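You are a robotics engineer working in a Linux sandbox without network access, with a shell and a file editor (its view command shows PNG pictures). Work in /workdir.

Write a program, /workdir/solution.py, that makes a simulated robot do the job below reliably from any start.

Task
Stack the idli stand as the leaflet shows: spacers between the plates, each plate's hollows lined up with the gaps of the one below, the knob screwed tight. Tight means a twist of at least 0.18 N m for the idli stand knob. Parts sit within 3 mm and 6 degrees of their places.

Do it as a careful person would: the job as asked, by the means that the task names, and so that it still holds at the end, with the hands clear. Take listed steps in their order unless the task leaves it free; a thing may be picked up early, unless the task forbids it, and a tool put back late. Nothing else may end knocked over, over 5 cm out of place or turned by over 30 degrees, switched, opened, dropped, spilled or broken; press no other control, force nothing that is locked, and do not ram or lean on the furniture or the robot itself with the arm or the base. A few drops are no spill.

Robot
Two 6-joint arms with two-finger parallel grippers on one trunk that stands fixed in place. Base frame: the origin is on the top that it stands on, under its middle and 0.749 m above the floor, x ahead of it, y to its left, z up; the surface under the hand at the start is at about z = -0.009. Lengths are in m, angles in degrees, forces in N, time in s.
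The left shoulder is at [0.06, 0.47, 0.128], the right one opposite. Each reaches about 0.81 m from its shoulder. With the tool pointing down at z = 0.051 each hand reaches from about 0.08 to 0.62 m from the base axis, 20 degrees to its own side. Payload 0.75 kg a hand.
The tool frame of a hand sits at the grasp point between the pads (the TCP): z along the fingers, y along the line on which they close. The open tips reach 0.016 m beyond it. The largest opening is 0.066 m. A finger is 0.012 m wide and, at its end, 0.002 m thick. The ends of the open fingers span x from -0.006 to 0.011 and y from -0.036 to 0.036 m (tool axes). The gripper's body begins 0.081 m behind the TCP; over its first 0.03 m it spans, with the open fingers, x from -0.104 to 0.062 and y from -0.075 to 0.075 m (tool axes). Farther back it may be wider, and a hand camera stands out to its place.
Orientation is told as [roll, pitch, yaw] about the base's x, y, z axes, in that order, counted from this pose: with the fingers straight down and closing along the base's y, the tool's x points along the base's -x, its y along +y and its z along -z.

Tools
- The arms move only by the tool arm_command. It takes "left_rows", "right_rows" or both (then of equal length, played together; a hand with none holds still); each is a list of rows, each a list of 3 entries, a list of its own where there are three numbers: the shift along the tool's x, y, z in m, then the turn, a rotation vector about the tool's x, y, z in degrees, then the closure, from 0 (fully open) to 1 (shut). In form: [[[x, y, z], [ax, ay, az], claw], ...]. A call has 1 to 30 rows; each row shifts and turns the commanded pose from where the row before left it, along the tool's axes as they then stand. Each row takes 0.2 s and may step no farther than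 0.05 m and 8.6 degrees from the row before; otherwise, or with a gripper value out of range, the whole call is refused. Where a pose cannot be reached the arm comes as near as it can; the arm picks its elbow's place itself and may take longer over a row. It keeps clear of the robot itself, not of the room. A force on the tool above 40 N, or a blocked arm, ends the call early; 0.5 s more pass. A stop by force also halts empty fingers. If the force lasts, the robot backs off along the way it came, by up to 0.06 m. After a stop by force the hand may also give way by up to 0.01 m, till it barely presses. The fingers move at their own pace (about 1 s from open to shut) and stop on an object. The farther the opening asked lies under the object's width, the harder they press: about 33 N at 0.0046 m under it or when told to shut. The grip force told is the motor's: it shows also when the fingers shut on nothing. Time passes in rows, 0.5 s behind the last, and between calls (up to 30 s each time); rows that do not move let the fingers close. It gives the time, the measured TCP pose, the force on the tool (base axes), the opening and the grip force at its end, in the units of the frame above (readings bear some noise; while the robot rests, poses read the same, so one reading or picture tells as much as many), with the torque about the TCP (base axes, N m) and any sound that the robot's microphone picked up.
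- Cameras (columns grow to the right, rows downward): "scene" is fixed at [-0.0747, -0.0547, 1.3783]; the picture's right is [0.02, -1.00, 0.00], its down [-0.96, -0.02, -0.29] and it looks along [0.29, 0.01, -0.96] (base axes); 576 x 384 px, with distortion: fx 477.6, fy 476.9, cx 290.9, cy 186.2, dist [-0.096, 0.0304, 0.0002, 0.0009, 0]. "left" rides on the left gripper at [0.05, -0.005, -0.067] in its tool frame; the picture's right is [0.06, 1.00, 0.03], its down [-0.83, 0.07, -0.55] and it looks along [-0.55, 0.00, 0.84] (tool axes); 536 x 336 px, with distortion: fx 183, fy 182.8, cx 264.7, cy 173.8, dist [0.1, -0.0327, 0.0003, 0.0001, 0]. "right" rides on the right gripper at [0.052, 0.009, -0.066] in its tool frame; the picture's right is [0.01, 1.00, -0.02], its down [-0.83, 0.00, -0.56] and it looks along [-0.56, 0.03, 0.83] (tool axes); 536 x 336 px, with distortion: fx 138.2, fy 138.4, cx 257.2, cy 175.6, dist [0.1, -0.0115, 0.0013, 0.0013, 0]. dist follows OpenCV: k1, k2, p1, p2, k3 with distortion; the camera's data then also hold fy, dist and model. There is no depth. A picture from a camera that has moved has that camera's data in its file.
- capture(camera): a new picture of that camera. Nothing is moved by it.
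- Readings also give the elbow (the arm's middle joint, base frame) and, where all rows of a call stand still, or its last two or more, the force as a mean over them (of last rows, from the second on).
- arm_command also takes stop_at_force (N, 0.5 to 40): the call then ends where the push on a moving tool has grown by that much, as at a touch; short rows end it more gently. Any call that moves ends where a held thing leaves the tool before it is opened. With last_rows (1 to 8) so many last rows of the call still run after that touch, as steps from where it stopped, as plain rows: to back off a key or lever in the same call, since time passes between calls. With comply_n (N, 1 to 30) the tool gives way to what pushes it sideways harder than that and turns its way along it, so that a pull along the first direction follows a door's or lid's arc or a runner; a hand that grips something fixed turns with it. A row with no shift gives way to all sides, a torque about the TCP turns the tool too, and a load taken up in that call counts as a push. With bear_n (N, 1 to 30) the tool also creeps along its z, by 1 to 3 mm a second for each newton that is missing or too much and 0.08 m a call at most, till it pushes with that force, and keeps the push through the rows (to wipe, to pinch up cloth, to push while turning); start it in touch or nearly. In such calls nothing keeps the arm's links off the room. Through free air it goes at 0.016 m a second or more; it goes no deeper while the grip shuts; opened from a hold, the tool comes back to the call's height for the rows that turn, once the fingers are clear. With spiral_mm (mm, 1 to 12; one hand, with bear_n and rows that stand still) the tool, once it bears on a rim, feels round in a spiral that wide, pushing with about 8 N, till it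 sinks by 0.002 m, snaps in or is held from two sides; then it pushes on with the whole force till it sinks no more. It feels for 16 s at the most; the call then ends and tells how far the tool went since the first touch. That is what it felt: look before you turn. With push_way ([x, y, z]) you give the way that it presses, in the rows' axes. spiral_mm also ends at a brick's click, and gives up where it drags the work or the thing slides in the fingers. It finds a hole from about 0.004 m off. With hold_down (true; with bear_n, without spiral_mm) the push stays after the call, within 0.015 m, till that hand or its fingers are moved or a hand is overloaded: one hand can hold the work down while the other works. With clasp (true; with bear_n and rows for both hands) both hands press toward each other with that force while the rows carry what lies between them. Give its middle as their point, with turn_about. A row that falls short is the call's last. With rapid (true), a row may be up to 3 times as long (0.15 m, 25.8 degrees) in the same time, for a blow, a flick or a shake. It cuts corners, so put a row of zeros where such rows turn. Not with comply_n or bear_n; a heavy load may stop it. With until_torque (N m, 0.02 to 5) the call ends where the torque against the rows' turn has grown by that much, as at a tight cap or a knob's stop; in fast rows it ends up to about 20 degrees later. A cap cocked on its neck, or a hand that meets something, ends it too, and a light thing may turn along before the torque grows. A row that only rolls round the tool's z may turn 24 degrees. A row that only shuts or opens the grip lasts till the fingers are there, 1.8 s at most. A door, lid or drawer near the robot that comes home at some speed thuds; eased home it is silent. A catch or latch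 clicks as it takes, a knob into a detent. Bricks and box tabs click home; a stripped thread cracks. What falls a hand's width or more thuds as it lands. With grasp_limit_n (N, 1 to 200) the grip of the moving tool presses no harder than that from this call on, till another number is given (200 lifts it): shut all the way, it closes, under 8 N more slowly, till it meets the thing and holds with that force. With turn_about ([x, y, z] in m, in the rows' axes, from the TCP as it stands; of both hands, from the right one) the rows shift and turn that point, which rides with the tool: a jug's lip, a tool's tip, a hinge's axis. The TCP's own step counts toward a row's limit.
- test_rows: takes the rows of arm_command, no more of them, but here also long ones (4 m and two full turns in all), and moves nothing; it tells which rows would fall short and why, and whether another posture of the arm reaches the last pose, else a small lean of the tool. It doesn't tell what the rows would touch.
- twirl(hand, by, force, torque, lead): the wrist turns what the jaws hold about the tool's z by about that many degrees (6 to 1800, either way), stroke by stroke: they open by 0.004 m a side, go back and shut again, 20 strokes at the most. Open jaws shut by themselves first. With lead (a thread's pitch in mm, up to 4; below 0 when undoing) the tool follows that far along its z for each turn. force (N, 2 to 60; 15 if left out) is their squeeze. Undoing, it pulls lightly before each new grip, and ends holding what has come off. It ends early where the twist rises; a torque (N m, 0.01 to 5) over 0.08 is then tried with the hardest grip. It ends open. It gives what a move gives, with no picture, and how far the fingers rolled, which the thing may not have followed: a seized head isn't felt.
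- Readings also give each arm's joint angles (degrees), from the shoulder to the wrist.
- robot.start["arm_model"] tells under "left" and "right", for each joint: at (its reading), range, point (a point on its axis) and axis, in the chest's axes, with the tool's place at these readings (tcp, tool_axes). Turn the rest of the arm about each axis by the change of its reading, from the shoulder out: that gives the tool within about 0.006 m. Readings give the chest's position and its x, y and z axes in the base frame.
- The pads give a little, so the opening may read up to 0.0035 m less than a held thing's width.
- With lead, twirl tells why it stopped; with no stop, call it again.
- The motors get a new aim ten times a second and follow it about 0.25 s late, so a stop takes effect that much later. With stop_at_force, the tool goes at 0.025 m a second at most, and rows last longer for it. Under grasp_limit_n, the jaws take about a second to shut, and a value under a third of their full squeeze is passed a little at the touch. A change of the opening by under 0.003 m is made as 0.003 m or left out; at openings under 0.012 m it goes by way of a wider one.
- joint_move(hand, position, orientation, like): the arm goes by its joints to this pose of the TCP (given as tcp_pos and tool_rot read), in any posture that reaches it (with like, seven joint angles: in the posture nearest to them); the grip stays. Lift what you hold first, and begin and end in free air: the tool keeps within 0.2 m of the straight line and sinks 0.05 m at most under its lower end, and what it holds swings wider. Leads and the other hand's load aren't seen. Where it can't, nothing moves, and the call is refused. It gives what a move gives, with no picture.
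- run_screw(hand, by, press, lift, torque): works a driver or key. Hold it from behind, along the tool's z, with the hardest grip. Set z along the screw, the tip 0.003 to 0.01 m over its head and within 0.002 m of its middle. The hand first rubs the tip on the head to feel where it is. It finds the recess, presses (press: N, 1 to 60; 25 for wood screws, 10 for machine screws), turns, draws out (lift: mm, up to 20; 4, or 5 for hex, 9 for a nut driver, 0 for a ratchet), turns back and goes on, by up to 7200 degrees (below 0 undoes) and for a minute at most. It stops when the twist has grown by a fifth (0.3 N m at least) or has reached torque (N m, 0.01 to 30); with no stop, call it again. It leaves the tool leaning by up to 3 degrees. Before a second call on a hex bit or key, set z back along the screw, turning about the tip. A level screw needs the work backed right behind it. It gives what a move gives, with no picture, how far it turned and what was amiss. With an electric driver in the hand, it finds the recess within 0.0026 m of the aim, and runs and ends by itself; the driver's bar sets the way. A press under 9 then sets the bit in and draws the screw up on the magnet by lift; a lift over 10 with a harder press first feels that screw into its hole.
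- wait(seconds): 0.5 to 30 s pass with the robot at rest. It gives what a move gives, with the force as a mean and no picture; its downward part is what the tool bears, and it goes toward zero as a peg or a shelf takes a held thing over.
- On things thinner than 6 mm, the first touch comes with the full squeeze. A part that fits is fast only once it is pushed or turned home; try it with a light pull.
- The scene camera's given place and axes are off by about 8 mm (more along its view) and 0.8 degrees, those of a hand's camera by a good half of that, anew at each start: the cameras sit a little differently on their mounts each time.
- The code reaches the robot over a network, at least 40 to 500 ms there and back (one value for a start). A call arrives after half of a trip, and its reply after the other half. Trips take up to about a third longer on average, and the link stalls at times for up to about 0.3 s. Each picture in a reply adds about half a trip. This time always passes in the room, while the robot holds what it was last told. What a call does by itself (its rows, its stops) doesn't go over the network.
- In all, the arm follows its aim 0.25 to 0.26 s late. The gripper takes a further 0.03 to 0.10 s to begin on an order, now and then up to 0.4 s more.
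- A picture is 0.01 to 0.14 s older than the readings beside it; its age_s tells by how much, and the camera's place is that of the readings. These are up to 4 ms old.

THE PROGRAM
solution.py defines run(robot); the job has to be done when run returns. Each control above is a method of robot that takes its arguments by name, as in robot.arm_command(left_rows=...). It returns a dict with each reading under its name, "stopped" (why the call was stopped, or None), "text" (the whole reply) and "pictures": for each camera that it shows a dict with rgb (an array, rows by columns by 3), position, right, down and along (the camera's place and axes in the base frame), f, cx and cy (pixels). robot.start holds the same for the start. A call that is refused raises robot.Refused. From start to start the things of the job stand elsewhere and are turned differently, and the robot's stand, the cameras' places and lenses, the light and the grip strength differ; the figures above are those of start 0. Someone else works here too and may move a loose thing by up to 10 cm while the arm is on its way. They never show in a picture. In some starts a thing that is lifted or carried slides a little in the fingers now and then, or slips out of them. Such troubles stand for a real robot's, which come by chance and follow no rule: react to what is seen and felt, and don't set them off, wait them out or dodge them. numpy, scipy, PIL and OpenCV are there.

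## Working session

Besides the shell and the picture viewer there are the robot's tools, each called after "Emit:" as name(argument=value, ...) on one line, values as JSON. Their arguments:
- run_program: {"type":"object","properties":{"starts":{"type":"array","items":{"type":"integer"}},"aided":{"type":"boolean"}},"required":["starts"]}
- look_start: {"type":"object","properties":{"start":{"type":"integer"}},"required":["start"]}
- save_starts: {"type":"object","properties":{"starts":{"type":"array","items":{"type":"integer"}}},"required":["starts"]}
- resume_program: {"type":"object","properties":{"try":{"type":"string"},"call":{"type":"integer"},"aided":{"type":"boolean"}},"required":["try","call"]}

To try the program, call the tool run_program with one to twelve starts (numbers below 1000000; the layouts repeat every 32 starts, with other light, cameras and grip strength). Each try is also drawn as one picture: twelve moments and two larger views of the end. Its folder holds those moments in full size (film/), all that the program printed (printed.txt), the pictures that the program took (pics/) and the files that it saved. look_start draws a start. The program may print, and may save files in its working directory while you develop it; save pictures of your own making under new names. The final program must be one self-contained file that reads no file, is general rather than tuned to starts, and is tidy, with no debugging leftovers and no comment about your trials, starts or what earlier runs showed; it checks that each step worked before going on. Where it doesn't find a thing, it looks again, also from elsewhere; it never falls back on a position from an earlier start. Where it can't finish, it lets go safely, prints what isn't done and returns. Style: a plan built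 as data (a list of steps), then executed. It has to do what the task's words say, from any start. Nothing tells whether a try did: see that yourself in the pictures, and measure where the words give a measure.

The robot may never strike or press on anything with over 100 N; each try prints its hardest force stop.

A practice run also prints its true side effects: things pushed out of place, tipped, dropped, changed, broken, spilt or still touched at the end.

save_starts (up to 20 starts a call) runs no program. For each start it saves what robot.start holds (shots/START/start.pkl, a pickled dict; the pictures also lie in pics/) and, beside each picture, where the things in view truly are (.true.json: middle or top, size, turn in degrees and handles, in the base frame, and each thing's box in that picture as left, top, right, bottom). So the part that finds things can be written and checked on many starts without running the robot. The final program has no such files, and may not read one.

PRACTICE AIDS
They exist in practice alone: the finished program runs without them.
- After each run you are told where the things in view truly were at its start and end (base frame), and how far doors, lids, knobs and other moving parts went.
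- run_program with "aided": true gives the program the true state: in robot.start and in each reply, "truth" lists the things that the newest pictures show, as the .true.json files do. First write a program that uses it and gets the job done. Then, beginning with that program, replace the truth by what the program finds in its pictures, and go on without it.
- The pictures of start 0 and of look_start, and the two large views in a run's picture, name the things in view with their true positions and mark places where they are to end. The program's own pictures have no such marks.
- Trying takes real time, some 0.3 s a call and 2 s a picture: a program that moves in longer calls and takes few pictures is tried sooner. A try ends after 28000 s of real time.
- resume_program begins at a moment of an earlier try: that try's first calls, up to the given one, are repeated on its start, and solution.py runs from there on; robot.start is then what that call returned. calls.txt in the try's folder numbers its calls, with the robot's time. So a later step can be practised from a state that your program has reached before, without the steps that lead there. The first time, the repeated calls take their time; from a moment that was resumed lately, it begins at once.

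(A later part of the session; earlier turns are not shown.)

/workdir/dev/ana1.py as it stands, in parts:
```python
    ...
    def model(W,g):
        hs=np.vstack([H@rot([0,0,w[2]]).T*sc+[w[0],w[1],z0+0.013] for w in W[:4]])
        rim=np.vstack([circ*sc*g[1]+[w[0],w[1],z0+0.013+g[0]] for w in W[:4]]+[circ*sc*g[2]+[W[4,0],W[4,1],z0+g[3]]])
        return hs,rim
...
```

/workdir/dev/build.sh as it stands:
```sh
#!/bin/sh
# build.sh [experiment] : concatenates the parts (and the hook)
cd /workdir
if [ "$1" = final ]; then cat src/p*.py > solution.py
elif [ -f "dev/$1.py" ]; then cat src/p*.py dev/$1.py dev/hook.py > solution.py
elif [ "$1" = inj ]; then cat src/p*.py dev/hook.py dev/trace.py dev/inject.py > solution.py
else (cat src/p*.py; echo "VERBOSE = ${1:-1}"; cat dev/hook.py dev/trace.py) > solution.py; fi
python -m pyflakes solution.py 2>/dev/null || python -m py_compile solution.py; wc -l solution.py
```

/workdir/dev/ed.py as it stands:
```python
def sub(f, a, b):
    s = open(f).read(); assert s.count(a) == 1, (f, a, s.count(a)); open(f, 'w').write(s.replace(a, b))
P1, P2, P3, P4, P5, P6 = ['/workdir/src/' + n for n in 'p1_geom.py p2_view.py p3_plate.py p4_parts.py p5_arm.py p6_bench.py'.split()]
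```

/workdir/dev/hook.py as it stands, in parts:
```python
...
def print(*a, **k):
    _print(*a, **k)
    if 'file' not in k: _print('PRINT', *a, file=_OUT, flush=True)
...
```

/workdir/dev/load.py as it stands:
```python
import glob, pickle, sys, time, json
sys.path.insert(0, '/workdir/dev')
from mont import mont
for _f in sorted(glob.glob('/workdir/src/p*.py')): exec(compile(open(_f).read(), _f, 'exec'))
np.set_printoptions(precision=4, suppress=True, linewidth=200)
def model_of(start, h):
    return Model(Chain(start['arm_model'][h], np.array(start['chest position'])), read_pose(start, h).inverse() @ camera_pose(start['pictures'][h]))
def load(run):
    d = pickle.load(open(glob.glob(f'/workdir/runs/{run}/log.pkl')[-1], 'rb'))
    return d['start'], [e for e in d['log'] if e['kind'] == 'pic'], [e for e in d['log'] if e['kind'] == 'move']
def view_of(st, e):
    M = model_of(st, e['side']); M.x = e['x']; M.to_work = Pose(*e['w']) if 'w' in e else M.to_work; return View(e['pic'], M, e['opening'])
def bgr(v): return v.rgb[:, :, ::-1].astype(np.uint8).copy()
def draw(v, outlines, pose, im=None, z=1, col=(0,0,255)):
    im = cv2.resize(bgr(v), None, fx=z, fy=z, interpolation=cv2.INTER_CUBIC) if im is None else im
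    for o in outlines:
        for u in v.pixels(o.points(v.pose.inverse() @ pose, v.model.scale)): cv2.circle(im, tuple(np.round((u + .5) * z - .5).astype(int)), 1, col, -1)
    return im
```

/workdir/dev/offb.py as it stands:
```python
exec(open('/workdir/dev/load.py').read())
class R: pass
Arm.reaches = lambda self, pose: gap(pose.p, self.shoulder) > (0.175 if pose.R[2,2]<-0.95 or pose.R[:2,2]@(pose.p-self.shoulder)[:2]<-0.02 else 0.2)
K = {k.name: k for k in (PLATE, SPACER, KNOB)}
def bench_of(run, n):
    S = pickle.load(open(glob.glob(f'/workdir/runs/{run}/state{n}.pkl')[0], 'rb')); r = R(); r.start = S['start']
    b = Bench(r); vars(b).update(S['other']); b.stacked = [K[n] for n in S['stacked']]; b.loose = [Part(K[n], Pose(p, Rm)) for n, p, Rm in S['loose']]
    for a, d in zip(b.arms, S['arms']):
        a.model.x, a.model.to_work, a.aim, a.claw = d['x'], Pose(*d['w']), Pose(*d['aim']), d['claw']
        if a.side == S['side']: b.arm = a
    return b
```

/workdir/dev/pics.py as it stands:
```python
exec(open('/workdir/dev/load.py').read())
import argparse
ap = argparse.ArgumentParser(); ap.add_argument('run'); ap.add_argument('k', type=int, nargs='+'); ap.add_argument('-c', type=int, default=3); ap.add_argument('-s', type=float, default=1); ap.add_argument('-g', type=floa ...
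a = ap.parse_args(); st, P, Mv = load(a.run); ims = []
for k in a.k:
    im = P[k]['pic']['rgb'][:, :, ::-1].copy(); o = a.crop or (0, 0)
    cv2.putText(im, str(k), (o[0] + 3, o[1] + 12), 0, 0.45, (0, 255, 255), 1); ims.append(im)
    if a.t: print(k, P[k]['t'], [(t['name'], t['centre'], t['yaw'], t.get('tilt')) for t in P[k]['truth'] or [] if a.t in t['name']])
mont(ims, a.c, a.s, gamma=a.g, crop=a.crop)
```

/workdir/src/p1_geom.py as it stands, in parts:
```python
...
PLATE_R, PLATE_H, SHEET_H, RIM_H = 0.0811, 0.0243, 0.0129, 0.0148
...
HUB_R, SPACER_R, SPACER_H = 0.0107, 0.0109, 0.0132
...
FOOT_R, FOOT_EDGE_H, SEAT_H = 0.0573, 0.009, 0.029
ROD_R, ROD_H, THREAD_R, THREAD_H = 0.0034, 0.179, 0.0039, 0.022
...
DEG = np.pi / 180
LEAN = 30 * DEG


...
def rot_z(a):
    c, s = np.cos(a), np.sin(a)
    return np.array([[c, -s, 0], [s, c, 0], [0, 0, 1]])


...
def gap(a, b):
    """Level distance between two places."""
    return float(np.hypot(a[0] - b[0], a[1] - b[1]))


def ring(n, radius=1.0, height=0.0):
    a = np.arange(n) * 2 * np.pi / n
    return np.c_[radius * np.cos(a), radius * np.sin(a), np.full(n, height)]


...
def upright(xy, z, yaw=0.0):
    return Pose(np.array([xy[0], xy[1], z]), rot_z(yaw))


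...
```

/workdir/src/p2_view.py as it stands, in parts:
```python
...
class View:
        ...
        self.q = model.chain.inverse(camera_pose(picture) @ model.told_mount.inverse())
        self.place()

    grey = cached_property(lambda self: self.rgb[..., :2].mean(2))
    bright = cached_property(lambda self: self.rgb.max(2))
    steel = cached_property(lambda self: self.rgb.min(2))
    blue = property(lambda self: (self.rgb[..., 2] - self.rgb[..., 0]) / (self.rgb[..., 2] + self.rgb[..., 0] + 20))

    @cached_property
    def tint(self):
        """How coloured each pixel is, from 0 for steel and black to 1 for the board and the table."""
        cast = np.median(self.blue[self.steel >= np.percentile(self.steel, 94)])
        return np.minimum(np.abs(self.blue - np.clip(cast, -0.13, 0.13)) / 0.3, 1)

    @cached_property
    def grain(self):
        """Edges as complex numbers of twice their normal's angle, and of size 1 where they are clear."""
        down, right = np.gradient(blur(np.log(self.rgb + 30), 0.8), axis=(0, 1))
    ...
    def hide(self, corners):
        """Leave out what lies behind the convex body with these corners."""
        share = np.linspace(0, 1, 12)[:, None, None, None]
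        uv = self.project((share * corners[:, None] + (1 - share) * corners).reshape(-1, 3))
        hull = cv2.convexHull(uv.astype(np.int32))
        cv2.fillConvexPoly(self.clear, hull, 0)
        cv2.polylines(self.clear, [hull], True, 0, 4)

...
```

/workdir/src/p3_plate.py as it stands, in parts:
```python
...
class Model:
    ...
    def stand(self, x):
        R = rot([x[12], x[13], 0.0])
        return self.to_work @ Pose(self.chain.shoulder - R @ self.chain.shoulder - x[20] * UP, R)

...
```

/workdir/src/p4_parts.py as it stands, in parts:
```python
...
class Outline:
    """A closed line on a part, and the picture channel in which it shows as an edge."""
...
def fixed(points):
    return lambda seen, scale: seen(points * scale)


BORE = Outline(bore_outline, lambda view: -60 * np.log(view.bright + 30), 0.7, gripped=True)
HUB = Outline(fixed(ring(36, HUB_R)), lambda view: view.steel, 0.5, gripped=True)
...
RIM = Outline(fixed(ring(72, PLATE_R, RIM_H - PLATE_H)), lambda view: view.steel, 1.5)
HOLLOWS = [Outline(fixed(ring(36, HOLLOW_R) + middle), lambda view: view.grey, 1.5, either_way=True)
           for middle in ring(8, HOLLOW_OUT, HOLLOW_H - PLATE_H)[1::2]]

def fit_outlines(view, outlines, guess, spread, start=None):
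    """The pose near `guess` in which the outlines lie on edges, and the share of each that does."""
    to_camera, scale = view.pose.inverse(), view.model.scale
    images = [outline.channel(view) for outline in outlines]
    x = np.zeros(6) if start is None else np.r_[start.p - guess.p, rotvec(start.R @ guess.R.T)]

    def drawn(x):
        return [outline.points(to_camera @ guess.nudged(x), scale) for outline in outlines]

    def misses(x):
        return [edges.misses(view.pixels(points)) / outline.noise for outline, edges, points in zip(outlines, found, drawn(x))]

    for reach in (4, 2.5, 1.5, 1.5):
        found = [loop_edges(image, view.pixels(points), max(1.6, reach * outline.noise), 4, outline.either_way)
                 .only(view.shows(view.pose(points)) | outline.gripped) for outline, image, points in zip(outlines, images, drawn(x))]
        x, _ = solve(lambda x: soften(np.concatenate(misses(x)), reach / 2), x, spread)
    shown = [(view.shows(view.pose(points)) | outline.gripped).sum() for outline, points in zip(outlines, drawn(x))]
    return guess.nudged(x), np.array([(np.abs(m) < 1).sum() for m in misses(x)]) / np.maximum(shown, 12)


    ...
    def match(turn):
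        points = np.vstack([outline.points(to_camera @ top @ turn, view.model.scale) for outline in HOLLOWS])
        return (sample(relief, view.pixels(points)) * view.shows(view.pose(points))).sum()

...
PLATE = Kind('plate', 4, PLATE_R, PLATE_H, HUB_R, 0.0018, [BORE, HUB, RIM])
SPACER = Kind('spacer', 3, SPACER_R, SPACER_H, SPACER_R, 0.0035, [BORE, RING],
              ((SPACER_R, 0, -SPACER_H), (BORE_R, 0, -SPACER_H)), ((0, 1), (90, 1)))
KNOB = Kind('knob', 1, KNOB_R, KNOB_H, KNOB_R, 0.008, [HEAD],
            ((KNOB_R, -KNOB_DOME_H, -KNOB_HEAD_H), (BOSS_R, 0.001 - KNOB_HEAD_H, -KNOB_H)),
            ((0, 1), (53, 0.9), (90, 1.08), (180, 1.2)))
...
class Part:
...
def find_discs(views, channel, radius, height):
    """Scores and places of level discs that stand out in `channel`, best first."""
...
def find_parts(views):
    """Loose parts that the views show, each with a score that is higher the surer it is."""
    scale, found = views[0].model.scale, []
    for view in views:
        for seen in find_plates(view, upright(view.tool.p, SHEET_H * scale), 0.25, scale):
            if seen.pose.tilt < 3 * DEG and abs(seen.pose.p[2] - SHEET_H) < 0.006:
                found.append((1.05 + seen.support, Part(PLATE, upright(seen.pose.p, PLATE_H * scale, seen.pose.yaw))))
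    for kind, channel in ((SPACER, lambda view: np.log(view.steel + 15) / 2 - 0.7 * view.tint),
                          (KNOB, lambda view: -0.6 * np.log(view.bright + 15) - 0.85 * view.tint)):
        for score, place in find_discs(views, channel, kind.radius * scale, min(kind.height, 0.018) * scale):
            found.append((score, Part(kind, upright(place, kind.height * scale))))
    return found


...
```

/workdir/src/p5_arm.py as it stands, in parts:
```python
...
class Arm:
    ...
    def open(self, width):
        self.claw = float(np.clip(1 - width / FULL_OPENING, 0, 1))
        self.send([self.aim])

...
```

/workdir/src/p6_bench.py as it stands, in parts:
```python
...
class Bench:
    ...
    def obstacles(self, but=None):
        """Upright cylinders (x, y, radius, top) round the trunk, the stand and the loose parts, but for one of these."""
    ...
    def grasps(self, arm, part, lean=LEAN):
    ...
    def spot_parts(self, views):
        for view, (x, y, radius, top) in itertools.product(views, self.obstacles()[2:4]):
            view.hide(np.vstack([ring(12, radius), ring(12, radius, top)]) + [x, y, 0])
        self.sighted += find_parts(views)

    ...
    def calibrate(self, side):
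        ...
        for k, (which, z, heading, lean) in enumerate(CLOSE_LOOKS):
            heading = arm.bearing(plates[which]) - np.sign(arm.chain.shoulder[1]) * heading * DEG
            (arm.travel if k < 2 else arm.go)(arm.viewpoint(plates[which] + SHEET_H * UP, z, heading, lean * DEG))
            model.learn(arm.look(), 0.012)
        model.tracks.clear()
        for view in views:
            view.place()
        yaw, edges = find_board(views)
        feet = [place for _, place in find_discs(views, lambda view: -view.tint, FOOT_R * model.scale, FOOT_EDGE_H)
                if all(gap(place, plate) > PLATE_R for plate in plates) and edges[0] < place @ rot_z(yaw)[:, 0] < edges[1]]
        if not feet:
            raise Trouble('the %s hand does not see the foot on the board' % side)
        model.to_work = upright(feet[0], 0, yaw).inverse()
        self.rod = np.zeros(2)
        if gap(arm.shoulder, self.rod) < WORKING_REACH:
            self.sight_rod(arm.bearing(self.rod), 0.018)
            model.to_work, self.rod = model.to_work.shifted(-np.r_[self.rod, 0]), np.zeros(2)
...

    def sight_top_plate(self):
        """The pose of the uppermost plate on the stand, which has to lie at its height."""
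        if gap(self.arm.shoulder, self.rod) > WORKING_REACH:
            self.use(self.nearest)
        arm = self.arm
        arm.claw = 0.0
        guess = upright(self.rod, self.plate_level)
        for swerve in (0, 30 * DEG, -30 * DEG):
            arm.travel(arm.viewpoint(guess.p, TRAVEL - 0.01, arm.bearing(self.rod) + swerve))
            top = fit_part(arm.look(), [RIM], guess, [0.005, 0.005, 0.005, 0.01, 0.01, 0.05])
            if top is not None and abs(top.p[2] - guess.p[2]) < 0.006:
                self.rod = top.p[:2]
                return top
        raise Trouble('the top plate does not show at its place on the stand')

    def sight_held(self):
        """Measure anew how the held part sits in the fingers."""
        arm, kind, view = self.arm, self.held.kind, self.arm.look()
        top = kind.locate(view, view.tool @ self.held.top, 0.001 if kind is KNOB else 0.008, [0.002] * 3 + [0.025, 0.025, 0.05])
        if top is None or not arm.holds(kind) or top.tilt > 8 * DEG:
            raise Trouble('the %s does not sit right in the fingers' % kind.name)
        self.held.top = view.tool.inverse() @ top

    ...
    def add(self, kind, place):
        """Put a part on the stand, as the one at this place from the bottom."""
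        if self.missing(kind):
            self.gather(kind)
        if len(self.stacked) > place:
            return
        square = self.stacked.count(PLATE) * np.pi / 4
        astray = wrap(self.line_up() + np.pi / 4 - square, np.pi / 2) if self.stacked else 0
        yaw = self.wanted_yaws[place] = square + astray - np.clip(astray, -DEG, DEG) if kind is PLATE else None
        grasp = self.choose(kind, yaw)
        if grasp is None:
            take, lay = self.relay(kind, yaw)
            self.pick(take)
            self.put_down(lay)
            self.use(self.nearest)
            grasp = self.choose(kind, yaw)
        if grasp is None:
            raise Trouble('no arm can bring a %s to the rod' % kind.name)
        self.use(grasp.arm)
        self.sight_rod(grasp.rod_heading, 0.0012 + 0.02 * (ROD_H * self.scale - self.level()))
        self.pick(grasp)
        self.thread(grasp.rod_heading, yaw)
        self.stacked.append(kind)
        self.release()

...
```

View /workdir/v/m.png

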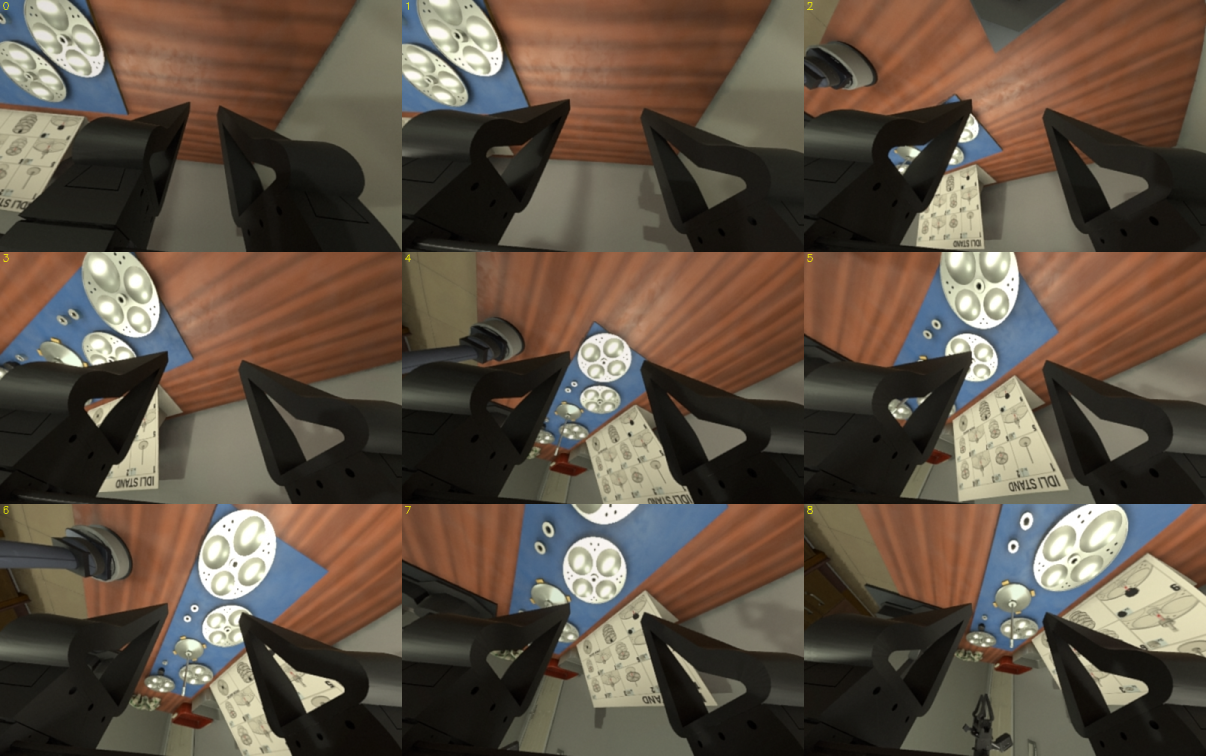

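```bash
cd /workdir && sed -n 177,217p runs/036_start125/trace.txt | grep -o "pic [0-9]*" | tr '\n' ' '; python dev/pics.py 036_start125 47 48 49 55 56 57 61 62 63 -c 3 -s 0.8; python - <<'E'
exec(open('/workdir/dev/load.py').read())
st,P,M=load('036_start125')
for k in (8,40,49,57,62):
    print(k,P[k]['by'],[(t['centre'],t['tilt']) for t in P[k]['truth'] if 'spacer' in t['name']])
E
grep -n "^>\|^!\|list_parts\|PRINT" runs/036_start125/trace.txt | sed -e 's/  */ /g' -e 's/ y[-0-9.]* t0.0>/>/g' | cut -c1-270 | awk -F: '$1>915' | head -8
```

```text
pic 42 pic 43 pic 44 pic 45 pic 46 pic 47 pic 48 pic 49 pic 50 pic 51 pic 52 pic 53 pic 54 pic 55 pic 56 pic 57 pic 58 pic 59 pic 60 8 run/attempt/calibrate/survey [([0.25, -0.014, 0.011], 0), ([0.245, -0.057, 0.011], 0), ([0.252, -0.315, 0.011], 0)]
40 run/attempt/add/pick [([0.25, -0.014, 0.011], 0), ([0.245, -0.057, 0.011], 0), ([0.252, -0.315, 0.011], 0)]
49 add/gather/take_stock/survey [([0.246, -0.019, 0.011], 0), ([0.245, -0.057, 0.011], 0), ([0.252, -0.315, 0.011], 0)]
57 add/gather/take_stock/survey [([0.246, -0.019, 0.011], 0), ([0.245, -0.057, 0.011], 0), ([0.252, -0.315, 0.011], 0)]
62 take_stock/list_parts/examine/look_round [([0.246, -0.019, 0.011], 0), ([0.237, -0.132, 0.011], 0), ([0.252, -0.315, 0.011], 0)]
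917:! LIES []
918:> take_stock (spacer) t 1185.8
952: < list_parts (plate<[ -35.3 -313.5 24.7]>, knob<[ -61.9 -189.1 25.4]>)
953:> search_plates (spacer) t 1235.1
997:> take_stock (spacer) t 1296.5
1041: < list_parts (plate<[ -35. -312.9 24.7]>, knob<[ -61.6 -188.5 25.4]>, spacer<[-74.1 58.1 13.4]>)
1048:> pick (left spacer<[-74.1 58.1 13.4]> score -1.1 askew 40 lean 30 reach 0.62) t 1383.7
1076:> put_down (left spacer<[-86.1 120. 13.4]> score 4.6 askew -8 lean 30 reach 0.56) t 1426.3
```

View /workdir/v/m.png

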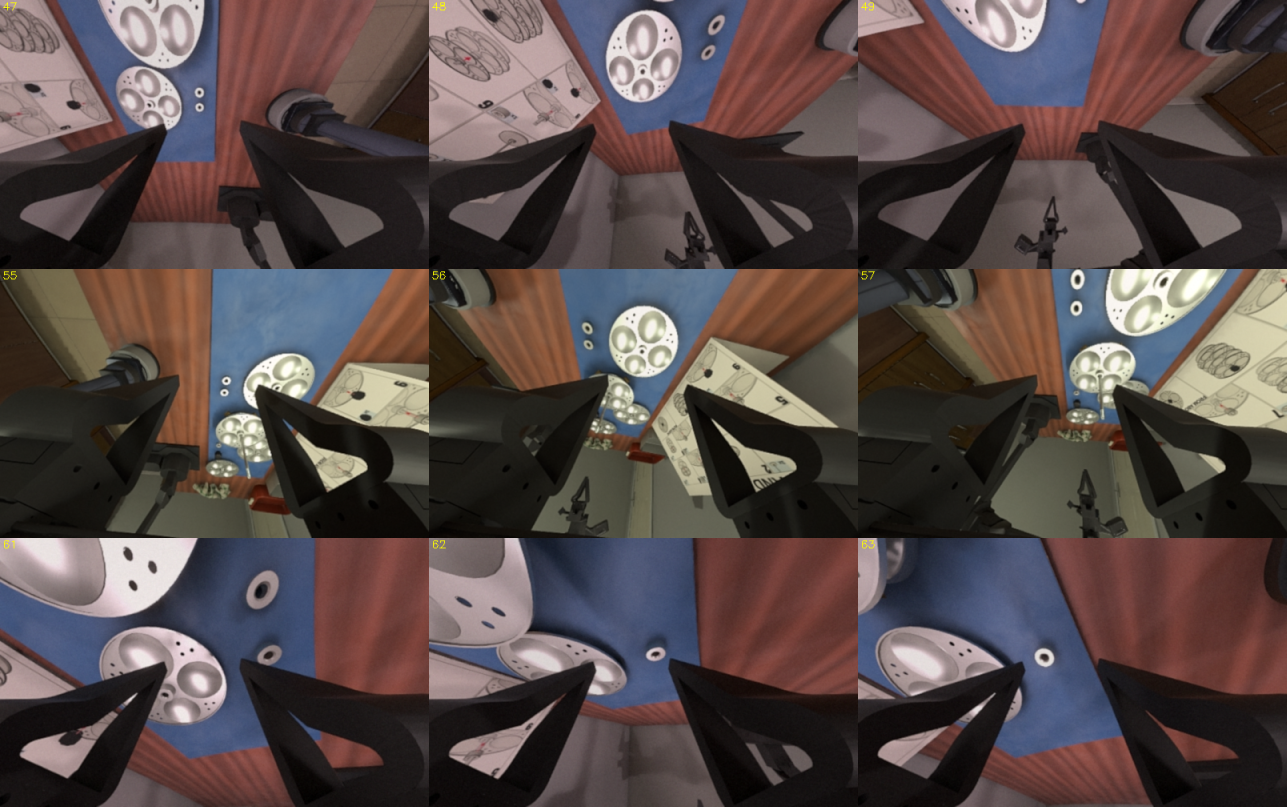

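```bash
cd /workdir && cat > /tmp/near.py <<'E'
exec(open('/workdir/dev/offb.py').read())
import multiprocessing as mp
def job(a):
    run,n,kind=a; kind=K[kind]
    b=bench_of(run,n); b.loose=[]; out=[]
    for ang in (60,90,120,150,180,210,240,270,300):
        res='---'
        for d in np.arange(0.07,0.16,0.005):
            p=Part(kind,upright(d*rot_z(ang*DEG)[:,0],kind.height)); b.loose=[p]
            l=next((l for l in (30,15,0,-15,-30,40) if any(any(b.grasps(arm,p,l*DEG)) for arm in b.arms)),None)
            if l is not None: res='%d/%d'%(round(d*1000),l); break
        out.append(res)
    return run,n,kind.name,out
if __name__=='__main__':
  with mp.Pool(2) as p:
    for r in p.imap(job,[(r,n,'spacer') for r in ('036_start125','036_start120') for n in (1,3,5)]+[('036_start125',7,'knob'),('036_start120',7,'knob')]): print(*r)
E
time python /tmp/near.py
```

```text
036_start125 1 spacer ['95/30', '95/30', '95/30', '95/30', '95/30', '95/30', '95/30', '95/30', '95/30']
036_start125 3 spacer ['95/40', '95/30', '95/30', '95/30', '95/30', '95/30', '95/30', '95/30', '95/30']
036_start125 5 spacer ['95/40', '95/30', '95/30', '95/30', '95/30', '95/30', '95/30', '95/30', '95/30']
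036_start120 1 spacer ['95/30', '90/30', '95/30', '90/30', '90/30', '90/30', '95/30', '90/30', '90/30']
036_start120 3 spacer ['95/30', '90/30', '90/30', '90/30', '90/30', '90/30', '95/30', '90/30', '90/30']
036_start120 5 spacer ['95/30', '90/30', '90/30', '90/30', '90/30', '90/30', '95/30', '90/30', '90/30']
036_start125 7 knob ['105/40', '105/40', '105/-30', '100/-30', '100/-30', '105/40', '110/40', '105/-30', '105/-30']
036_start120 7 knob ['90/40', '90/40', '95/40', '90/40', '90/40', '90/40', '95/40', '90/40', '90/40']
real	2m13.590s
user	3m20.489s
sys	0m0.087s
```

```bash
cd /workdir && cat > /tmp/hid.py <<'E'
exec(open('/workdir/dev/load.py').read())
st,P,M=load('036_start125')
G=[]
for k,e in enumerate(P):
    if 'take_stock/survey' in e['by']:
        if G and G[-1][-1]==k-1 and P[k-1]['side']==e['side']: G[-1].append(k)
        else: G.append([k])
for g in G[2:]:
    t=P[g[0]]['t']; n=1 if t<700 else 2 if t<1150 else 3; out=[]
    for low in (0,0.04):
        V=[view_of(st,P[k]) for k in g]; s=V[0].model.scale; top=(SEAT_H+n*PLATE_H+(n-1)*SPACER_H)*s
        for v in V:
            v.hide(np.vstack([ring(12,PLATE_R*s+.003,low),ring(12,PLATE_R*s+.003,top-(0.008 if low else 0))])); v.hide(np.vstack([ring(12,HUB_R,low),ring(12,HUB_R,ROD_H)]))
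        F=[(round(sc,2),tuple((p.middle[:2]*1000).round().astype(int).tolist())) for sc,p in find_parts(V) if p.kind is SPACER and gap(p.middle,(0,0))<0.125]
        out.append(F)
    print(P[g[0]]['side'],n,*out,sep=' | ')
E
python /tmp/hid.py | sed 's/np.float[0-9]*//g'
```

```text
right | 1 | [] | [((0.48), (-75, 60))]
left | 1 | [] | [((0.55), (-73, 55))]
right | 2 | [] | [((0.49), (-75, 59))]
left | 2 | [] | [((0.57), (-72, 55))]
right | 2 | [] | [((0.46), (-74, 60))]
left | 2 | [] | [((0.67), (-73, 56))]
right | 3 | [] | [((0.49), (-74, 59))]
left | 3 | [] | [((0.43), (-72, 56))]
right | 3 | [((0.21), (-78, 62))] | [((0.52), (-76, 60))]
left | 3 | [] | [((0.58), (-74, 55))]
```

```bash
cd /workdir && python - <<'E'
exec(open('/workdir/dev/ed.py').read())
sub(P6,'''        for view, (x, y, radius, top) in itertools.product(views, self.obstacles()[2:4]):
            view.hide(np.vstack([ring(12, radius), ring(12, radius, top)]) + [x, y, 0])
''','''        """Note the parts that these views show beside the stand."""
        bottom = SEAT_H + SHEET_H if self.stacked else 0
        for view, (x, y, radius, top) in itertools.product(views, self.obstacles()[2:4]):
            view.hide(np.vstack([ring(12, radius, bottom), ring(12, radius, top)]) + [x, y, 0])
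''')
E
cat > /tmp/foot.py <<'E'
exec(open('/workdir/dev/load.py').read())
for d in sorted(glob.glob('/workdir/runs/03[2346]*/log.pkl')):
    run=d.split('/')[-2]
    try: st,P,M=load(run)
    except Exception: continue
    foot=next(t for t in st['truth'] if 'foot' in t['name'])['centre']; out=[]
    for side in ('left','right'):
        g=[k for k,e in enumerate(P) if e['side']==side and 'calibrate/survey' in e['by']]; g=[k for k in g if k<g[0]+8]
        V=[view_of(st,dict(P[k],x=P[g[-1]+4]['x'])) for k in g]
        F=find_discs(V,lambda v:-v.tint,FOOT_R*V[0].model.scale,FOOT_EDGE_H)
        out.append(' '.join('%.2f@%d'%(s,1000*gap(p,foot)) for s,p in F[:3]))
    print(run[-3:],foot[:2],*out,sep=' | ')
E
python /tmp/foot.py; python dev/pics.py 036_start124 3 4 5 6 7 8 -c 3 -s 0.8
```

```text
104 | [0.28, -0.171] | 0.52@6 0.20@321 | 0.54@7
105 | [0.304, -0.093] | 0.46@8 | 0.42@2
106 | [0.294, -0.109] | 0.45@4 | 0.48@7
107 | [0.287, -0.159] | 0.44@13 | 0.43@12
108 | [0.315, -0.06] | 0.39@30 | 0.43@8
109 | [0.333, -0.025] | 0.50@3 | 0.39@9
110 | [0.313, -0.131] | 0.42@6 | 0.49@4
112 | [0.326, -0.084] | 0.28@17 | 0.29@5
113 | [0.245, -0.024] | 0.33@12 | 0.34@6 0.20@250
115 | [0.29, -0.172] | 0.45@10 0.23@329 | 0.44@5
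109 | [0.333, -0.025] | 0.49@5 | 0.39@9
111 | [0.265, -0.026] | 0.41@4 | 0.57@4
112 | [0.326, -0.084] | 0.28@17 | 0.29@6
114 | [0.274, -0.186] | 0.50@1 | 0.51@3
116 | [0.237, -0.025] | 0.36@2 | 0.40@5
117 | [0.32, -0.023] | 0.52@10 | 0.52@11
114 | [0.274, -0.186] | 0.51@2 | 0.51@4
117 | [0.32, -0.023] | 0.51@9 | 0.51@11
118 | [0.29, -0.15] | 0.33@2 | 0.44@2 0.21@319
119 | [0.33, -0.085] | 0.48@12 | 0.41@11
131 | [0.323, -0.023] | 0.50@5 | 0.40@5
146 | [0.274, -0.186] | 0.53@3 | 0.59@6 0.24@329
120 | [0.303, -0.055] | 0.43@9 | 0.42@9 0.26@296
121 | [0.325, -0.086] | 0.36@3 | 0.42@8
122 | [0.317, -0.091] | 0.51@14 | 0.38@6
123 | [0.294, -0.108] | 0.48@18 | 0.55@11 0.23@296
124 | [0.3, -0.158] |  | 0.47@12
125 | [0.313, -0.189] | 0.32@4 | 0.45@2
```

View /workdir/v/m.png

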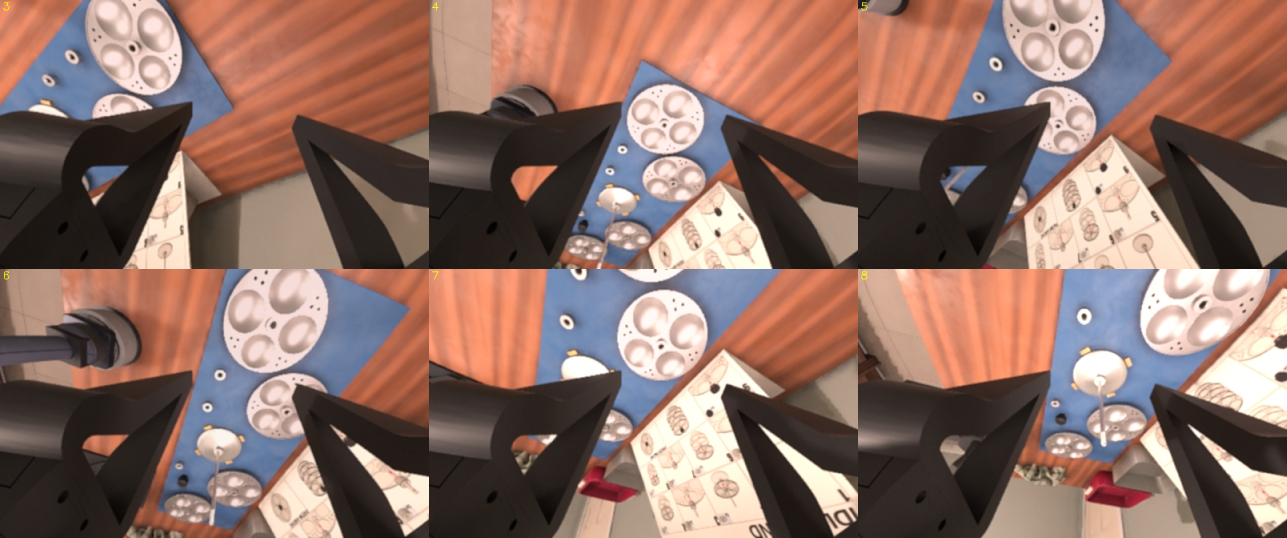

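```bash
cd /workdir && cat > /tmp/foot.py <<'E'
exec(open('/workdir/dev/load.py').read())
import multiprocessing as mp
_fv=flat_views; MAR=[1]
def flat_views(v,c,h,m): return _fv(v,c,h,m*MAR[0])
def job(d):
    run=d.split('/')[-2]
    try: st,P,M=load(run)
    except Exception: return []
    foot=next(t for t in st['truth'] if 'foot' in t['name'])['centre']; out=[]
    plates=[t['centre'] for t in st['truth'] if 'plate' in t['name']]
    for side in ('left','right'):
        g=[k for k,e in enumerate(P) if e['side']==side and 'calibrate/survey' in e['by']]; g=[k for k in g if k<g[0]+8]
        V=[view_of(st,dict(P[k],x=P[g[-1]+4]['x'])) for k in g]; row=[]
        for MAR[0],ch in ((1,lambda v:-v.tint),(.6,lambda v:-v.tint),(1,lambda v:np.log(v.steel+15)/2-0.7*v.tint),(.6,lambda v:np.log(v.steel+15)/2-0.7*v.tint)):
            F=find_discs(V,ch,FOOT_R*V[0].model.scale,FOOT_EDGE_H)
            row.append([max([s for s,p in F if gap(p,foot)<0.04]+[0]),max([s for s,p in F if gap(p,foot)>0.04 and all(gap(p,q)>.08 for q in plates) and -.11<p[0]-foot[0]<.18]+[0]),min([gap(p,foot) for s,p in F]+[.099])])
        out.append((run[-3:]+side[0],row))
    return out
if __name__=='__main__':
    with mp.Pool(2) as p: O=sum(p.map(job,sorted(glob.glob('/workdir/runs/03[2346]*/log.pkl'))),[])
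    A=np.array([r for _,r in O])
    for v in range(4): print(v,'true low',np.sort(A[:,v,0])[:6].round(2),'med %.2f'%np.median(A[:,v,0]),'false high',np.sort(A[:,v,1])[-4:].round(2),'err med %.1f'%(1000*np.median(A[:,v,2])))
E
python /tmp/foot.py
```

```text
0 true low [0.   0.28 0.28 0.29 0.29 0.32] med 0.44 false high [0. 0. 0. 0.] err med 6.8
1 true low [0.   0.28 0.28 0.29 0.29 0.3 ] med 0.44 false high [0. 0. 0. 0.] err med 6.9
2 true low [0.28 0.33 0.34 0.35 0.36 0.37] med 0.52 false high [0. 0. 0. 0.] err med 7.0
3 true low [0.28 0.32 0.34 0.35 0.36 0.37] med 0.53 false high [0. 0. 0. 0.] err med 7.0
```

```bash
cd /workdir && python - <<'E'
exec(open('/workdir/dev/ed.py').read())
sub(P2,'''    @cached_property
    def tint(self):''','''    shine = property(lambda self: np.log(self.steel + 15) / 2 - 0.7 * self.tint)
    black = property(lambda self: -0.6 * np.log(self.bright + 15) - 0.85 * self.tint)

    @cached_property
    def tint(self):''')
sub(P2,'''20))

    shine''','''20))
    shine''')
sub(P4,'''    for kind, channel in ((SPACER, lambda view: np.log(view.steel + 15) / 2 - 0.7 * view.tint),
                          (KNOB, lambda view: -0.6 * np.log(view.bright + 15) - 0.85 * view.tint)):''','''    for kind, channel in ((SPACER, lambda view: view.shine), (KNOB, lambda view: view.black)):''')
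sub(P6,'lambda view: -view.tint, FOOT_R','lambda view: view.shine, FOOT_R')
sub(P6,'''square = self.stacked.count(PLATE) * np.pi / 4
''','''square = self.stacked.count(PLATE) * np.pi / 4 + DRAG
''')
sub(P1,'''LEAN = 30 * DEG
''','''LEAN = 30 * DEG  # of a hand that brings a part to the rod
DRAG = 1.5 * DEG  # how far tightening the knob turns the plates along
''')
E
python dev/pics.py 031_start103 128 129 130 131 -c 2 -s 1.1
```

```text
(no output)
```

View /workdir/v/m.png

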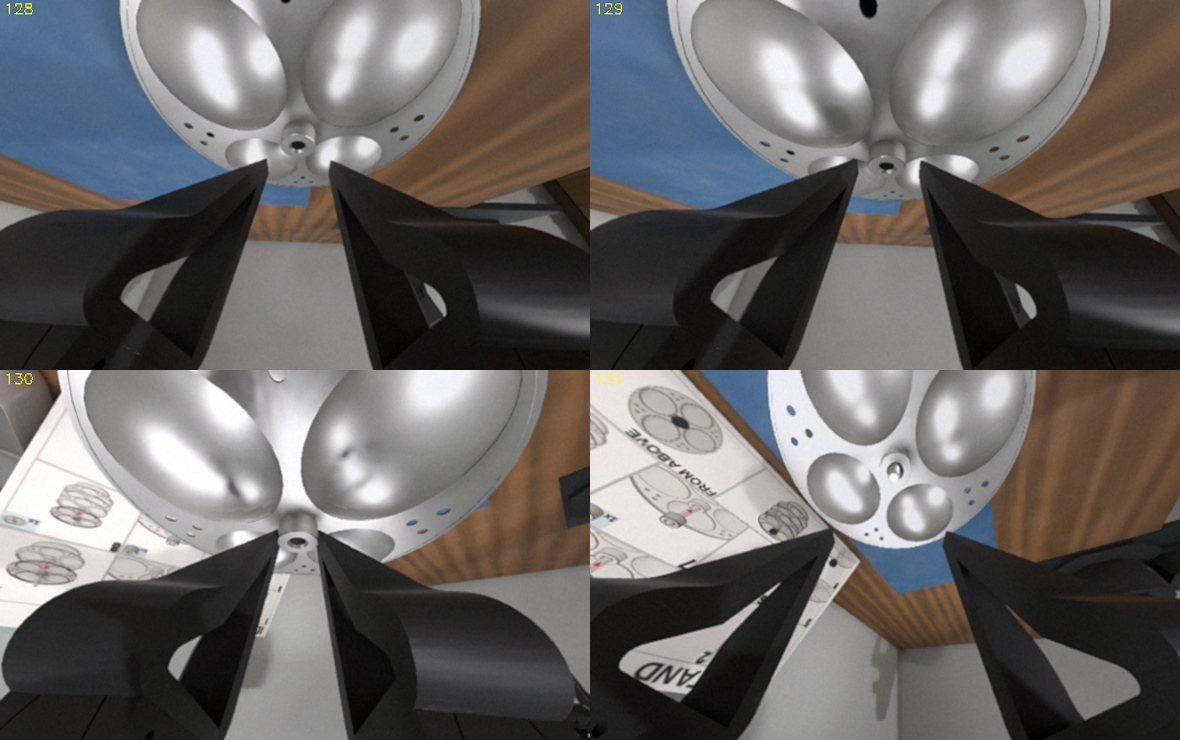

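```bash
cd /workdir && cat > /tmp/ud.py <<'E'
exec(open('/workdir/dev/load.py').read())
import multiprocessing as mp, re
LOW = Outline(fixed(ring(72, PLATE_R, -RIM_H)), lambda view: view.steel, 1.5)
def job(d):
    run=d.split('/')[-2]
    try: st,P,M=load(run)
    except Exception: return []
    L=open(d.replace('log.pkl','trace.txt')).read().split('\n'); out=[]
    for i,l in enumerate(L):
        m=re.match(r'\s+\[pic (\d+) (pick|sight_held|sight_top_plate) ',l)
        if m and 'fit_outlines' in L[i+2]:
            n=re.search(r'<\[(.*?)\] y(\S+) t(\S+)>',L[i+2]); p=np.array(n[1].split(),float)/1000
            if float(n[3])>3: continue
            v=view_of(st,P[int(m[1])]); g=upright(p,p[2],float(n[2])*DEG)
            sp=[.002,.002,.001]+([.025,.025,.05] if m[2]=='sight_held' else [.006,.006,.05])
            S=[fit_outlines(v,[BORE,HUB,r]+HOLLOWS,g,sp)[1] for r in (RIM,LOW)]
            out.append((run,int(m[1]),m[2],S))
    return out
if __name__=='__main__':
    with mp.Pool(2) as p: O=sum(p.map(job,sorted(glob.glob('/workdir/runs/03[1246]*/log.pkl'))),[])
    for by in ('pick','sight_held','sight_top_plate'):
        D=[(round(S[1].mean()-S[0].mean(),2),r[-3:],k) for r,k,b,S in O if b==by and not (r=='031_start103' and k>=128)]
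        print(by,len(D),'median',np.median([d[0] for d in D]),[(float(a),b,c) for a,b,c in sorted(D)[-5:]])
    for r,k,b,S in O:
        if r=='031_start103' and 128<=k<135: print(k,b,S[0].round(1),S[1].round(1),round(S[1].mean()-S[0].mean(),2))
E
python /tmp/ud.py
```

```text
pick 249 median -0.04 [(0.03, '104', 47), (0.03, '119', 47), (0.03, '120', 35), (0.03, '125', 292), (0.04, '123', 47)]
sight_held 102 median -0.06 [(-0.01, '106', 49), (-0.01, '131', 88), (0.0, '114', 34), (-0.0, '131', 103), (0.05, '100', 93)]
sight_top_plate 359 median -0.05 [(0.01, '119', 36), (0.01, '123', 58), (0.02, '112', 58), (0.02, '114', 51), (0.02, '124', 56)]
128 pick [1.  0.3 1.  0.8 0.8 0.8 0.9] [1.  0.3 0.5 0.9 0.8 0.8 1. ] -0.05
129 pick [1.  0.2 0.6 0.5 0.8 0.4 0.9] [1.  0.3 0.3 0.7 0.7 0.5 0.9] -0.01
130 sight_held [1.  0.8 0.5 0.5 0.9 1.  0.9] [1.  0.8 0.3 0.5 0.8 1.  0.9] -0.03
131 sight_top_plate [0.  0.4 1.  1.  0.9 1.  1. ] [0.  0.4 0.  0.9 0.9 1.  1. ] -0.14
132 sight_top_plate [0.  0.3 1.  1.  1.  1.  1. ] [0.  0.3 0.1 1.  1.  1.  1. ] -0.13
```

```bash
cd /workdir && sh dev/build.sh 1
```

```text
1714 solution.py
```

Emit:
run_program(starts=[126,127,128,129,130,132], aided=true)

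```text
start 126: the program ran to its end; ended at 786 s after 691 calls; force stops 0; side effects: none; picture: runs/037_start126/film.png
truly, at the start (base frame, m): idli plate middle [0.271, 0.252, 0.022], turned 40.0 degrees; steel spacer middle [0.233, 0.106, 0.017], turned 53.0 degrees; idli plate middle [0.422, -0.173, 0.022], turned 172.0 degrees; steel spacer middle [0.233, 0.055, 0.017], turned 126.0 degrees; idli plate middle [0.376, 0.096, 0.022], turned -34.0 degrees; steel spacer middle [0.26, -0.149, 0.017], turned 91.0 degrees; idli plate middle [0.292, -0.341, 0.022], turned 69.0 degrees; idli stand knob middle [0.262, -0.2, 0.023], turned 119.0 degrees; idli stand foot middle [0.308, -0.051, 0.098], turned -85.0 degrees; blue work board middle [0.346, -0.048, 0.008], turned -85.0 degrees; idli stand leaflet middle [0.623, -0.016, 0.133], turned -86.0 degrees; steel liner middle [0.655, -0.367, 0.032], turned -85.0 degrees
truly, at the end (base frame, m): idli plate middle [0.307, -0.053, 0.05], turned 2.0 degrees; idli plate middle [0.308, -0.053, 0.123], turned -178.0 degrees; steel spacer middle [0.308, -0.053, 0.105], turned 100.0 degrees; idli plate middle [0.308, -0.053, 0.087], turned -42.0 degrees; idli plate middle [0.308, -0.053, 0.16], turned 137.0 degrees; idli stand knob middle [0.308, -0.053, 0.184], turned 27.0 degrees; green checked napkin middle [0.291, -0.659, 0.018], its own corners [[0.402, -0.674, 0.0], [0.373, -0.577, 0.0], [0.2, -0.658, 0.0], [0.319, -0.773, 0.003]], 29% lying open
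The stand is stacked and its knob is tight.

start 127: the program ran to its end; ended at 858 s after 714 calls; force stops 0; side effects: none; picture: runs/037_start127/film.png
truly, at the start (base frame, m): idli plate middle [0.176, 0.277, 0.019], turned 139.0 degrees; steel spacer middle [0.174, 0.123, 0.014], turned -39.0 degrees; idli plate middle [0.365, -0.186, 0.019], turned -170.0 degrees; steel spacer middle [0.179, 0.06, 0.014], turned 11.0 degrees; idli plate middle [0.341, 0.159, 0.019], turned 0.0 degrees; steel spacer middle [0.212, -0.144, 0.014], turned 3.0 degrees; idli plate middle [0.239, -0.316, 0.019], turned 97.0 degrees; idli stand knob middle [0.218, -0.202, 0.02], turned 168.0 degrees; idli stand foot middle [0.249, -0.023, 0.098], turned -84.0 degrees; blue work board middle [0.288, -0.018, 0.004], turned -84.0 degrees; idli stand leaflet middle [0.561, 0.011, 0.124], turned -84.0 degrees; steel liner middle [0.603, -0.331, 0.026], turned -84.0 degrees
truly, at the end (base frame, m): idli plate middle [0.246, -0.023, 0.049], turned 93.0 degrees; idli plate middle [0.246, -0.023, 0.125], turned -176.0 degrees; idli plate middle [0.247, -0.023, 0.087], turned -41.0 degrees; steel spacer middle [0.247, -0.023, 0.144], turned -30.0 degrees; idli plate middle [0.247, -0.024, 0.163], turned 139.0 degrees; idli stand knob middle [0.247, -0.023, 0.188], turned 148.0 degrees; green checked napkin middle [0.245, -0.631, 0.013], its own corners [[0.356, -0.644, -0.004], [0.325, -0.547, -0.004], [0.153, -0.631, -0.004], [0.274, -0.743, -0.002]], 29% lying open; red chapati box middle [0.601, -0.593, 0.024], turned -84.0 degrees; steel liner middle [0.603, -0.331, 0.026], turned -84.0 degrees
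stack plate 4: the plate does not lie as it was seen
The stand is stacked and its knob is tight.

start 128: the program ran to its end; ended at 1119 s after 701 calls; force stops 0; side effects: none; picture: runs/037_start128/film.png
truly, at the start (base frame, m): idli plate middle [0.288, 0.269, 0.014], turned -51.0 degrees; steel spacer middle [0.259, 0.106, 0.009], turned -147.0 degrees; idli plate middle [0.43, -0.204, 0.014], turned -41.0 degrees; steel spacer middle [0.247, 0.063, 0.009], turned -134.0 degrees; idli plate middle [0.42, 0.107, 0.014], turned 9.0 degrees; steel spacer middle [0.282, -0.146, 0.009], turned 102.0 degrees; idli plate middle [0.305, -0.336, 0.014], turned 67.0 degrees; idli stand knob middle [0.286, -0.208, 0.015], turned -128.0 degrees; idli stand foot middle [0.321, -0.04, 0.092], turned -88.0 degrees; blue work board middle [0.359, -0.038, 0.0], turned -88.0 degrees; idli stand leaflet middle [0.634, -0.027, 0.124], turned -88.0 degrees; steel liner middle [0.653, -0.371, 0.024], turned -88.0 degrees
truly, at the end (base frame, m): idli plate middle [0.318, -0.039, 0.043], turned -91.0 degrees; idli plate middle [0.319, -0.04, 0.118], turned -1.0 degrees; steel spacer middle [0.319, -0.039, 0.099], turned -107.0 degrees; idli plate middle [0.319, -0.039, 0.081], turned -46.0 degrees; idli plate middle [0.319, -0.039, 0.156], turned 133.0 degrees; idli stand knob middle [0.319, -0.04, 0.18], turned 22.0 degrees; green checked napkin middle [0.276, -0.646, 0.009], its own corners [[0.386, -0.667, -0.009], [0.362, -0.568, -0.009], [0.184, -0.641, -0.009], [0.298, -0.761, -0.006]], 29% lying open
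The stand is stacked and its knob is tight.

start 129: the program ran to its end; ended at 827 s after 669 calls; force stops 0; side effects: none; picture: runs/037_start129/film.png
truly, at the start (base frame, m): idli plate middle [0.336, 0.245, 0.021], turned 178.0 degrees; steel spacer middle [0.291, 0.127, 0.015], turned -176.0 degrees; idli plate middle [0.422, -0.203, 0.021], turned -165.0 degrees; steel spacer middle [0.275, 0.051, 0.015], turned -143.0 degrees; idli plate middle [0.444, 0.08, 0.021], turned 179.0 degrees; steel spacer middle [0.235, -0.162, 0.015], turned 42.0 degrees; idli plate middle [0.273, -0.36, 0.021], turned -98.0 degrees; idli stand knob middle [0.229, -0.234, 0.021], turned 117.0 degrees; idli stand foot middle [0.328, -0.054, 0.098], turned -95.0 degrees; blue work board middle [0.366, -0.057, 0.006], turned -95.0 degrees; idli stand leaflet middle [0.64, -0.081, 0.128], turned -95.0 degrees; steel liner middle [0.615, -0.425, 0.028], turned -95.0 degrees
truly, at the end (base frame, m): idli plate middle [0.324, -0.054, 0.05], turned 176.0 degrees; idli plate middle [0.325, -0.054, 0.125], turned 174.0 degrees; steel spacer middle [0.325, -0.054, 0.106], turned -114.0 degrees; idli plate middle [0.324, -0.054, 0.087], turned 128.0 degrees; steel spacer middle [0.325, -0.054, 0.144], turned 4.0 degrees; idli plate middle [0.325, -0.054, 0.163], turned -52.0 degrees; idli stand knob middle [0.325, -0.054, 0.188], turned 44.0 degrees; green checked napkin middle [0.206, -0.65, 0.015], its own corners [[0.312, -0.684, -0.003], [0.301, -0.583, -0.003], [0.116, -0.633, -0.003], [0.213, -0.766, 0.0]], 29% lying open; steel liner middle [0.615, -0.425, 0.028], turned -95.0 degrees; red chapati box middle [0.563, -0.682, 0.026], turned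 -95.0 degrees
The stand is stacked and its knob is tight.

start 130: the program ran to its end; ended at 743 s after 639 calls; force stops 0; side effects: none; picture: runs/037_start130/film.png
truly, at the start (base frame, m): idli plate middle [0.239, 0.282, 0.019], turned 42.0 degrees; steel spacer middle [0.204, 0.156, 0.014], turned 19.0 degrees; idli plate middle [0.414, -0.161, 0.019], turned -43.0 degrees; steel spacer middle [0.216, 0.092, 0.014], turned 136.0 degrees; idli plate middle [0.381, 0.156, 0.019], turned -65.0 degrees; steel spacer middle [0.236, -0.118, 0.014], turned 116.0 degrees; idli plate middle [0.305, -0.321, 0.019], turned -75.0 degrees; idli stand knob middle [0.251, -0.171, 0.02], turned -146.0 degrees; idli stand foot middle [0.285, -0.016, 0.098], turned -85.0 degrees; blue work board middle [0.324, -0.012, 0.005], turned -85.0 degrees; idli stand leaflet middle [0.597, 0.014, 0.121], turned -85.0 degrees; steel liner middle [0.636, -0.329, 0.028], turned -85.0 degrees
truly, at the end (base frame, m): idli plate middle [0.284, -0.018, 0.049], turned 6.0 degrees; idli plate middle [0.284, -0.017, 0.125], turned 3.0 degrees; steel spacer middle [0.284, -0.018, 0.106], turned 168.0 degrees; idli plate middle [0.283, -0.017, 0.087], turned -130.0 degrees; idli plate middle [0.284, -0.017, 0.163], turned -40.0 degrees; idli stand knob middle [0.284, -0.017, 0.188], turned 111.0 degrees; green checked napkin middle [0.274, -0.624, 0.014], its own corners [[0.385, -0.638, -0.004], [0.355, -0.541, -0.004], [0.182, -0.623, -0.004], [0.302, -0.737, -0.001]], 29% lying open; red chapati box middle [0.631, -0.591, 0.026], turned -85.0 degrees; steel liner middle [0.636, -0.329, 0.028], turned -85.0 degrees
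The stand is stacked and its knob is tight.

start 132: the program ran to its end; ended at 839 s after 695 calls; force stops 0; side effects: none; picture: runs/037_start132/film.png
truly, at the start (base frame, m): idli plate middle [0.228, 0.264, 0.016], turned 131.0 degrees; steel spacer middle [0.19, 0.135, 0.011], turned 143.0 degrees; idli plate middle [0.367, -0.171, 0.016], turned -156.0 degrees; steel spacer middle [0.193, 0.061, 0.011], turned 130.0 degrees; idli plate middle [0.351, 0.146, 0.016], turned 109.0 degrees; steel spacer middle [0.202, -0.136, 0.011], turned -170.0 degrees; idli plate middle [0.252, -0.313, 0.016], turned -9.0 degrees; idli stand knob middle [0.21, -0.211, 0.017], turned 47.0 degrees; idli stand foot middle [0.262, -0.032, 0.091], turned -86.0 degrees; blue work board middle [0.299, -0.029, 0.002], turned -86.0 degrees; idli stand leaflet middle [0.573, -0.01, 0.129], turned -86.0 degrees; steel liner middle [0.602, -0.354, 0.026], turned -86.0 degrees
truly, at the end (base frame, m): idli plate middle [0.261, -0.033, 0.044], turned 92.0 degrees; idli plate middle [0.26, -0.034, 0.117], turned -177.0 degrees; steel spacer middle [0.26, -0.033, 0.099], turned 97.0 degrees; idli plate middle [0.261, -0.033, 0.08], turned 46.0 degrees; steel spacer middle [0.26, -0.033, 0.135], turned -135.0 degrees; idli plate middle [0.26, -0.034, 0.153], turned 46.0 degrees; idli stand knob middle [0.261, -0.033, 0.177], turned -162.0 degrees; green checked napkin middle [0.233, -0.64, 0.011], its own corners [[0.344, -0.657, -0.006], [0.316, -0.559, -0.006], [0.141, -0.637, -0.006], [0.258, -0.754, -0.004]], 29% lying open; steel liner middle [0.602, -0.354, 0.026], turned -86.0 degrees; red chapati box middle [0.591, -0.615, 0.024], turned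 -86.0 degrees
The stand is stacked and its knob is tight.
```

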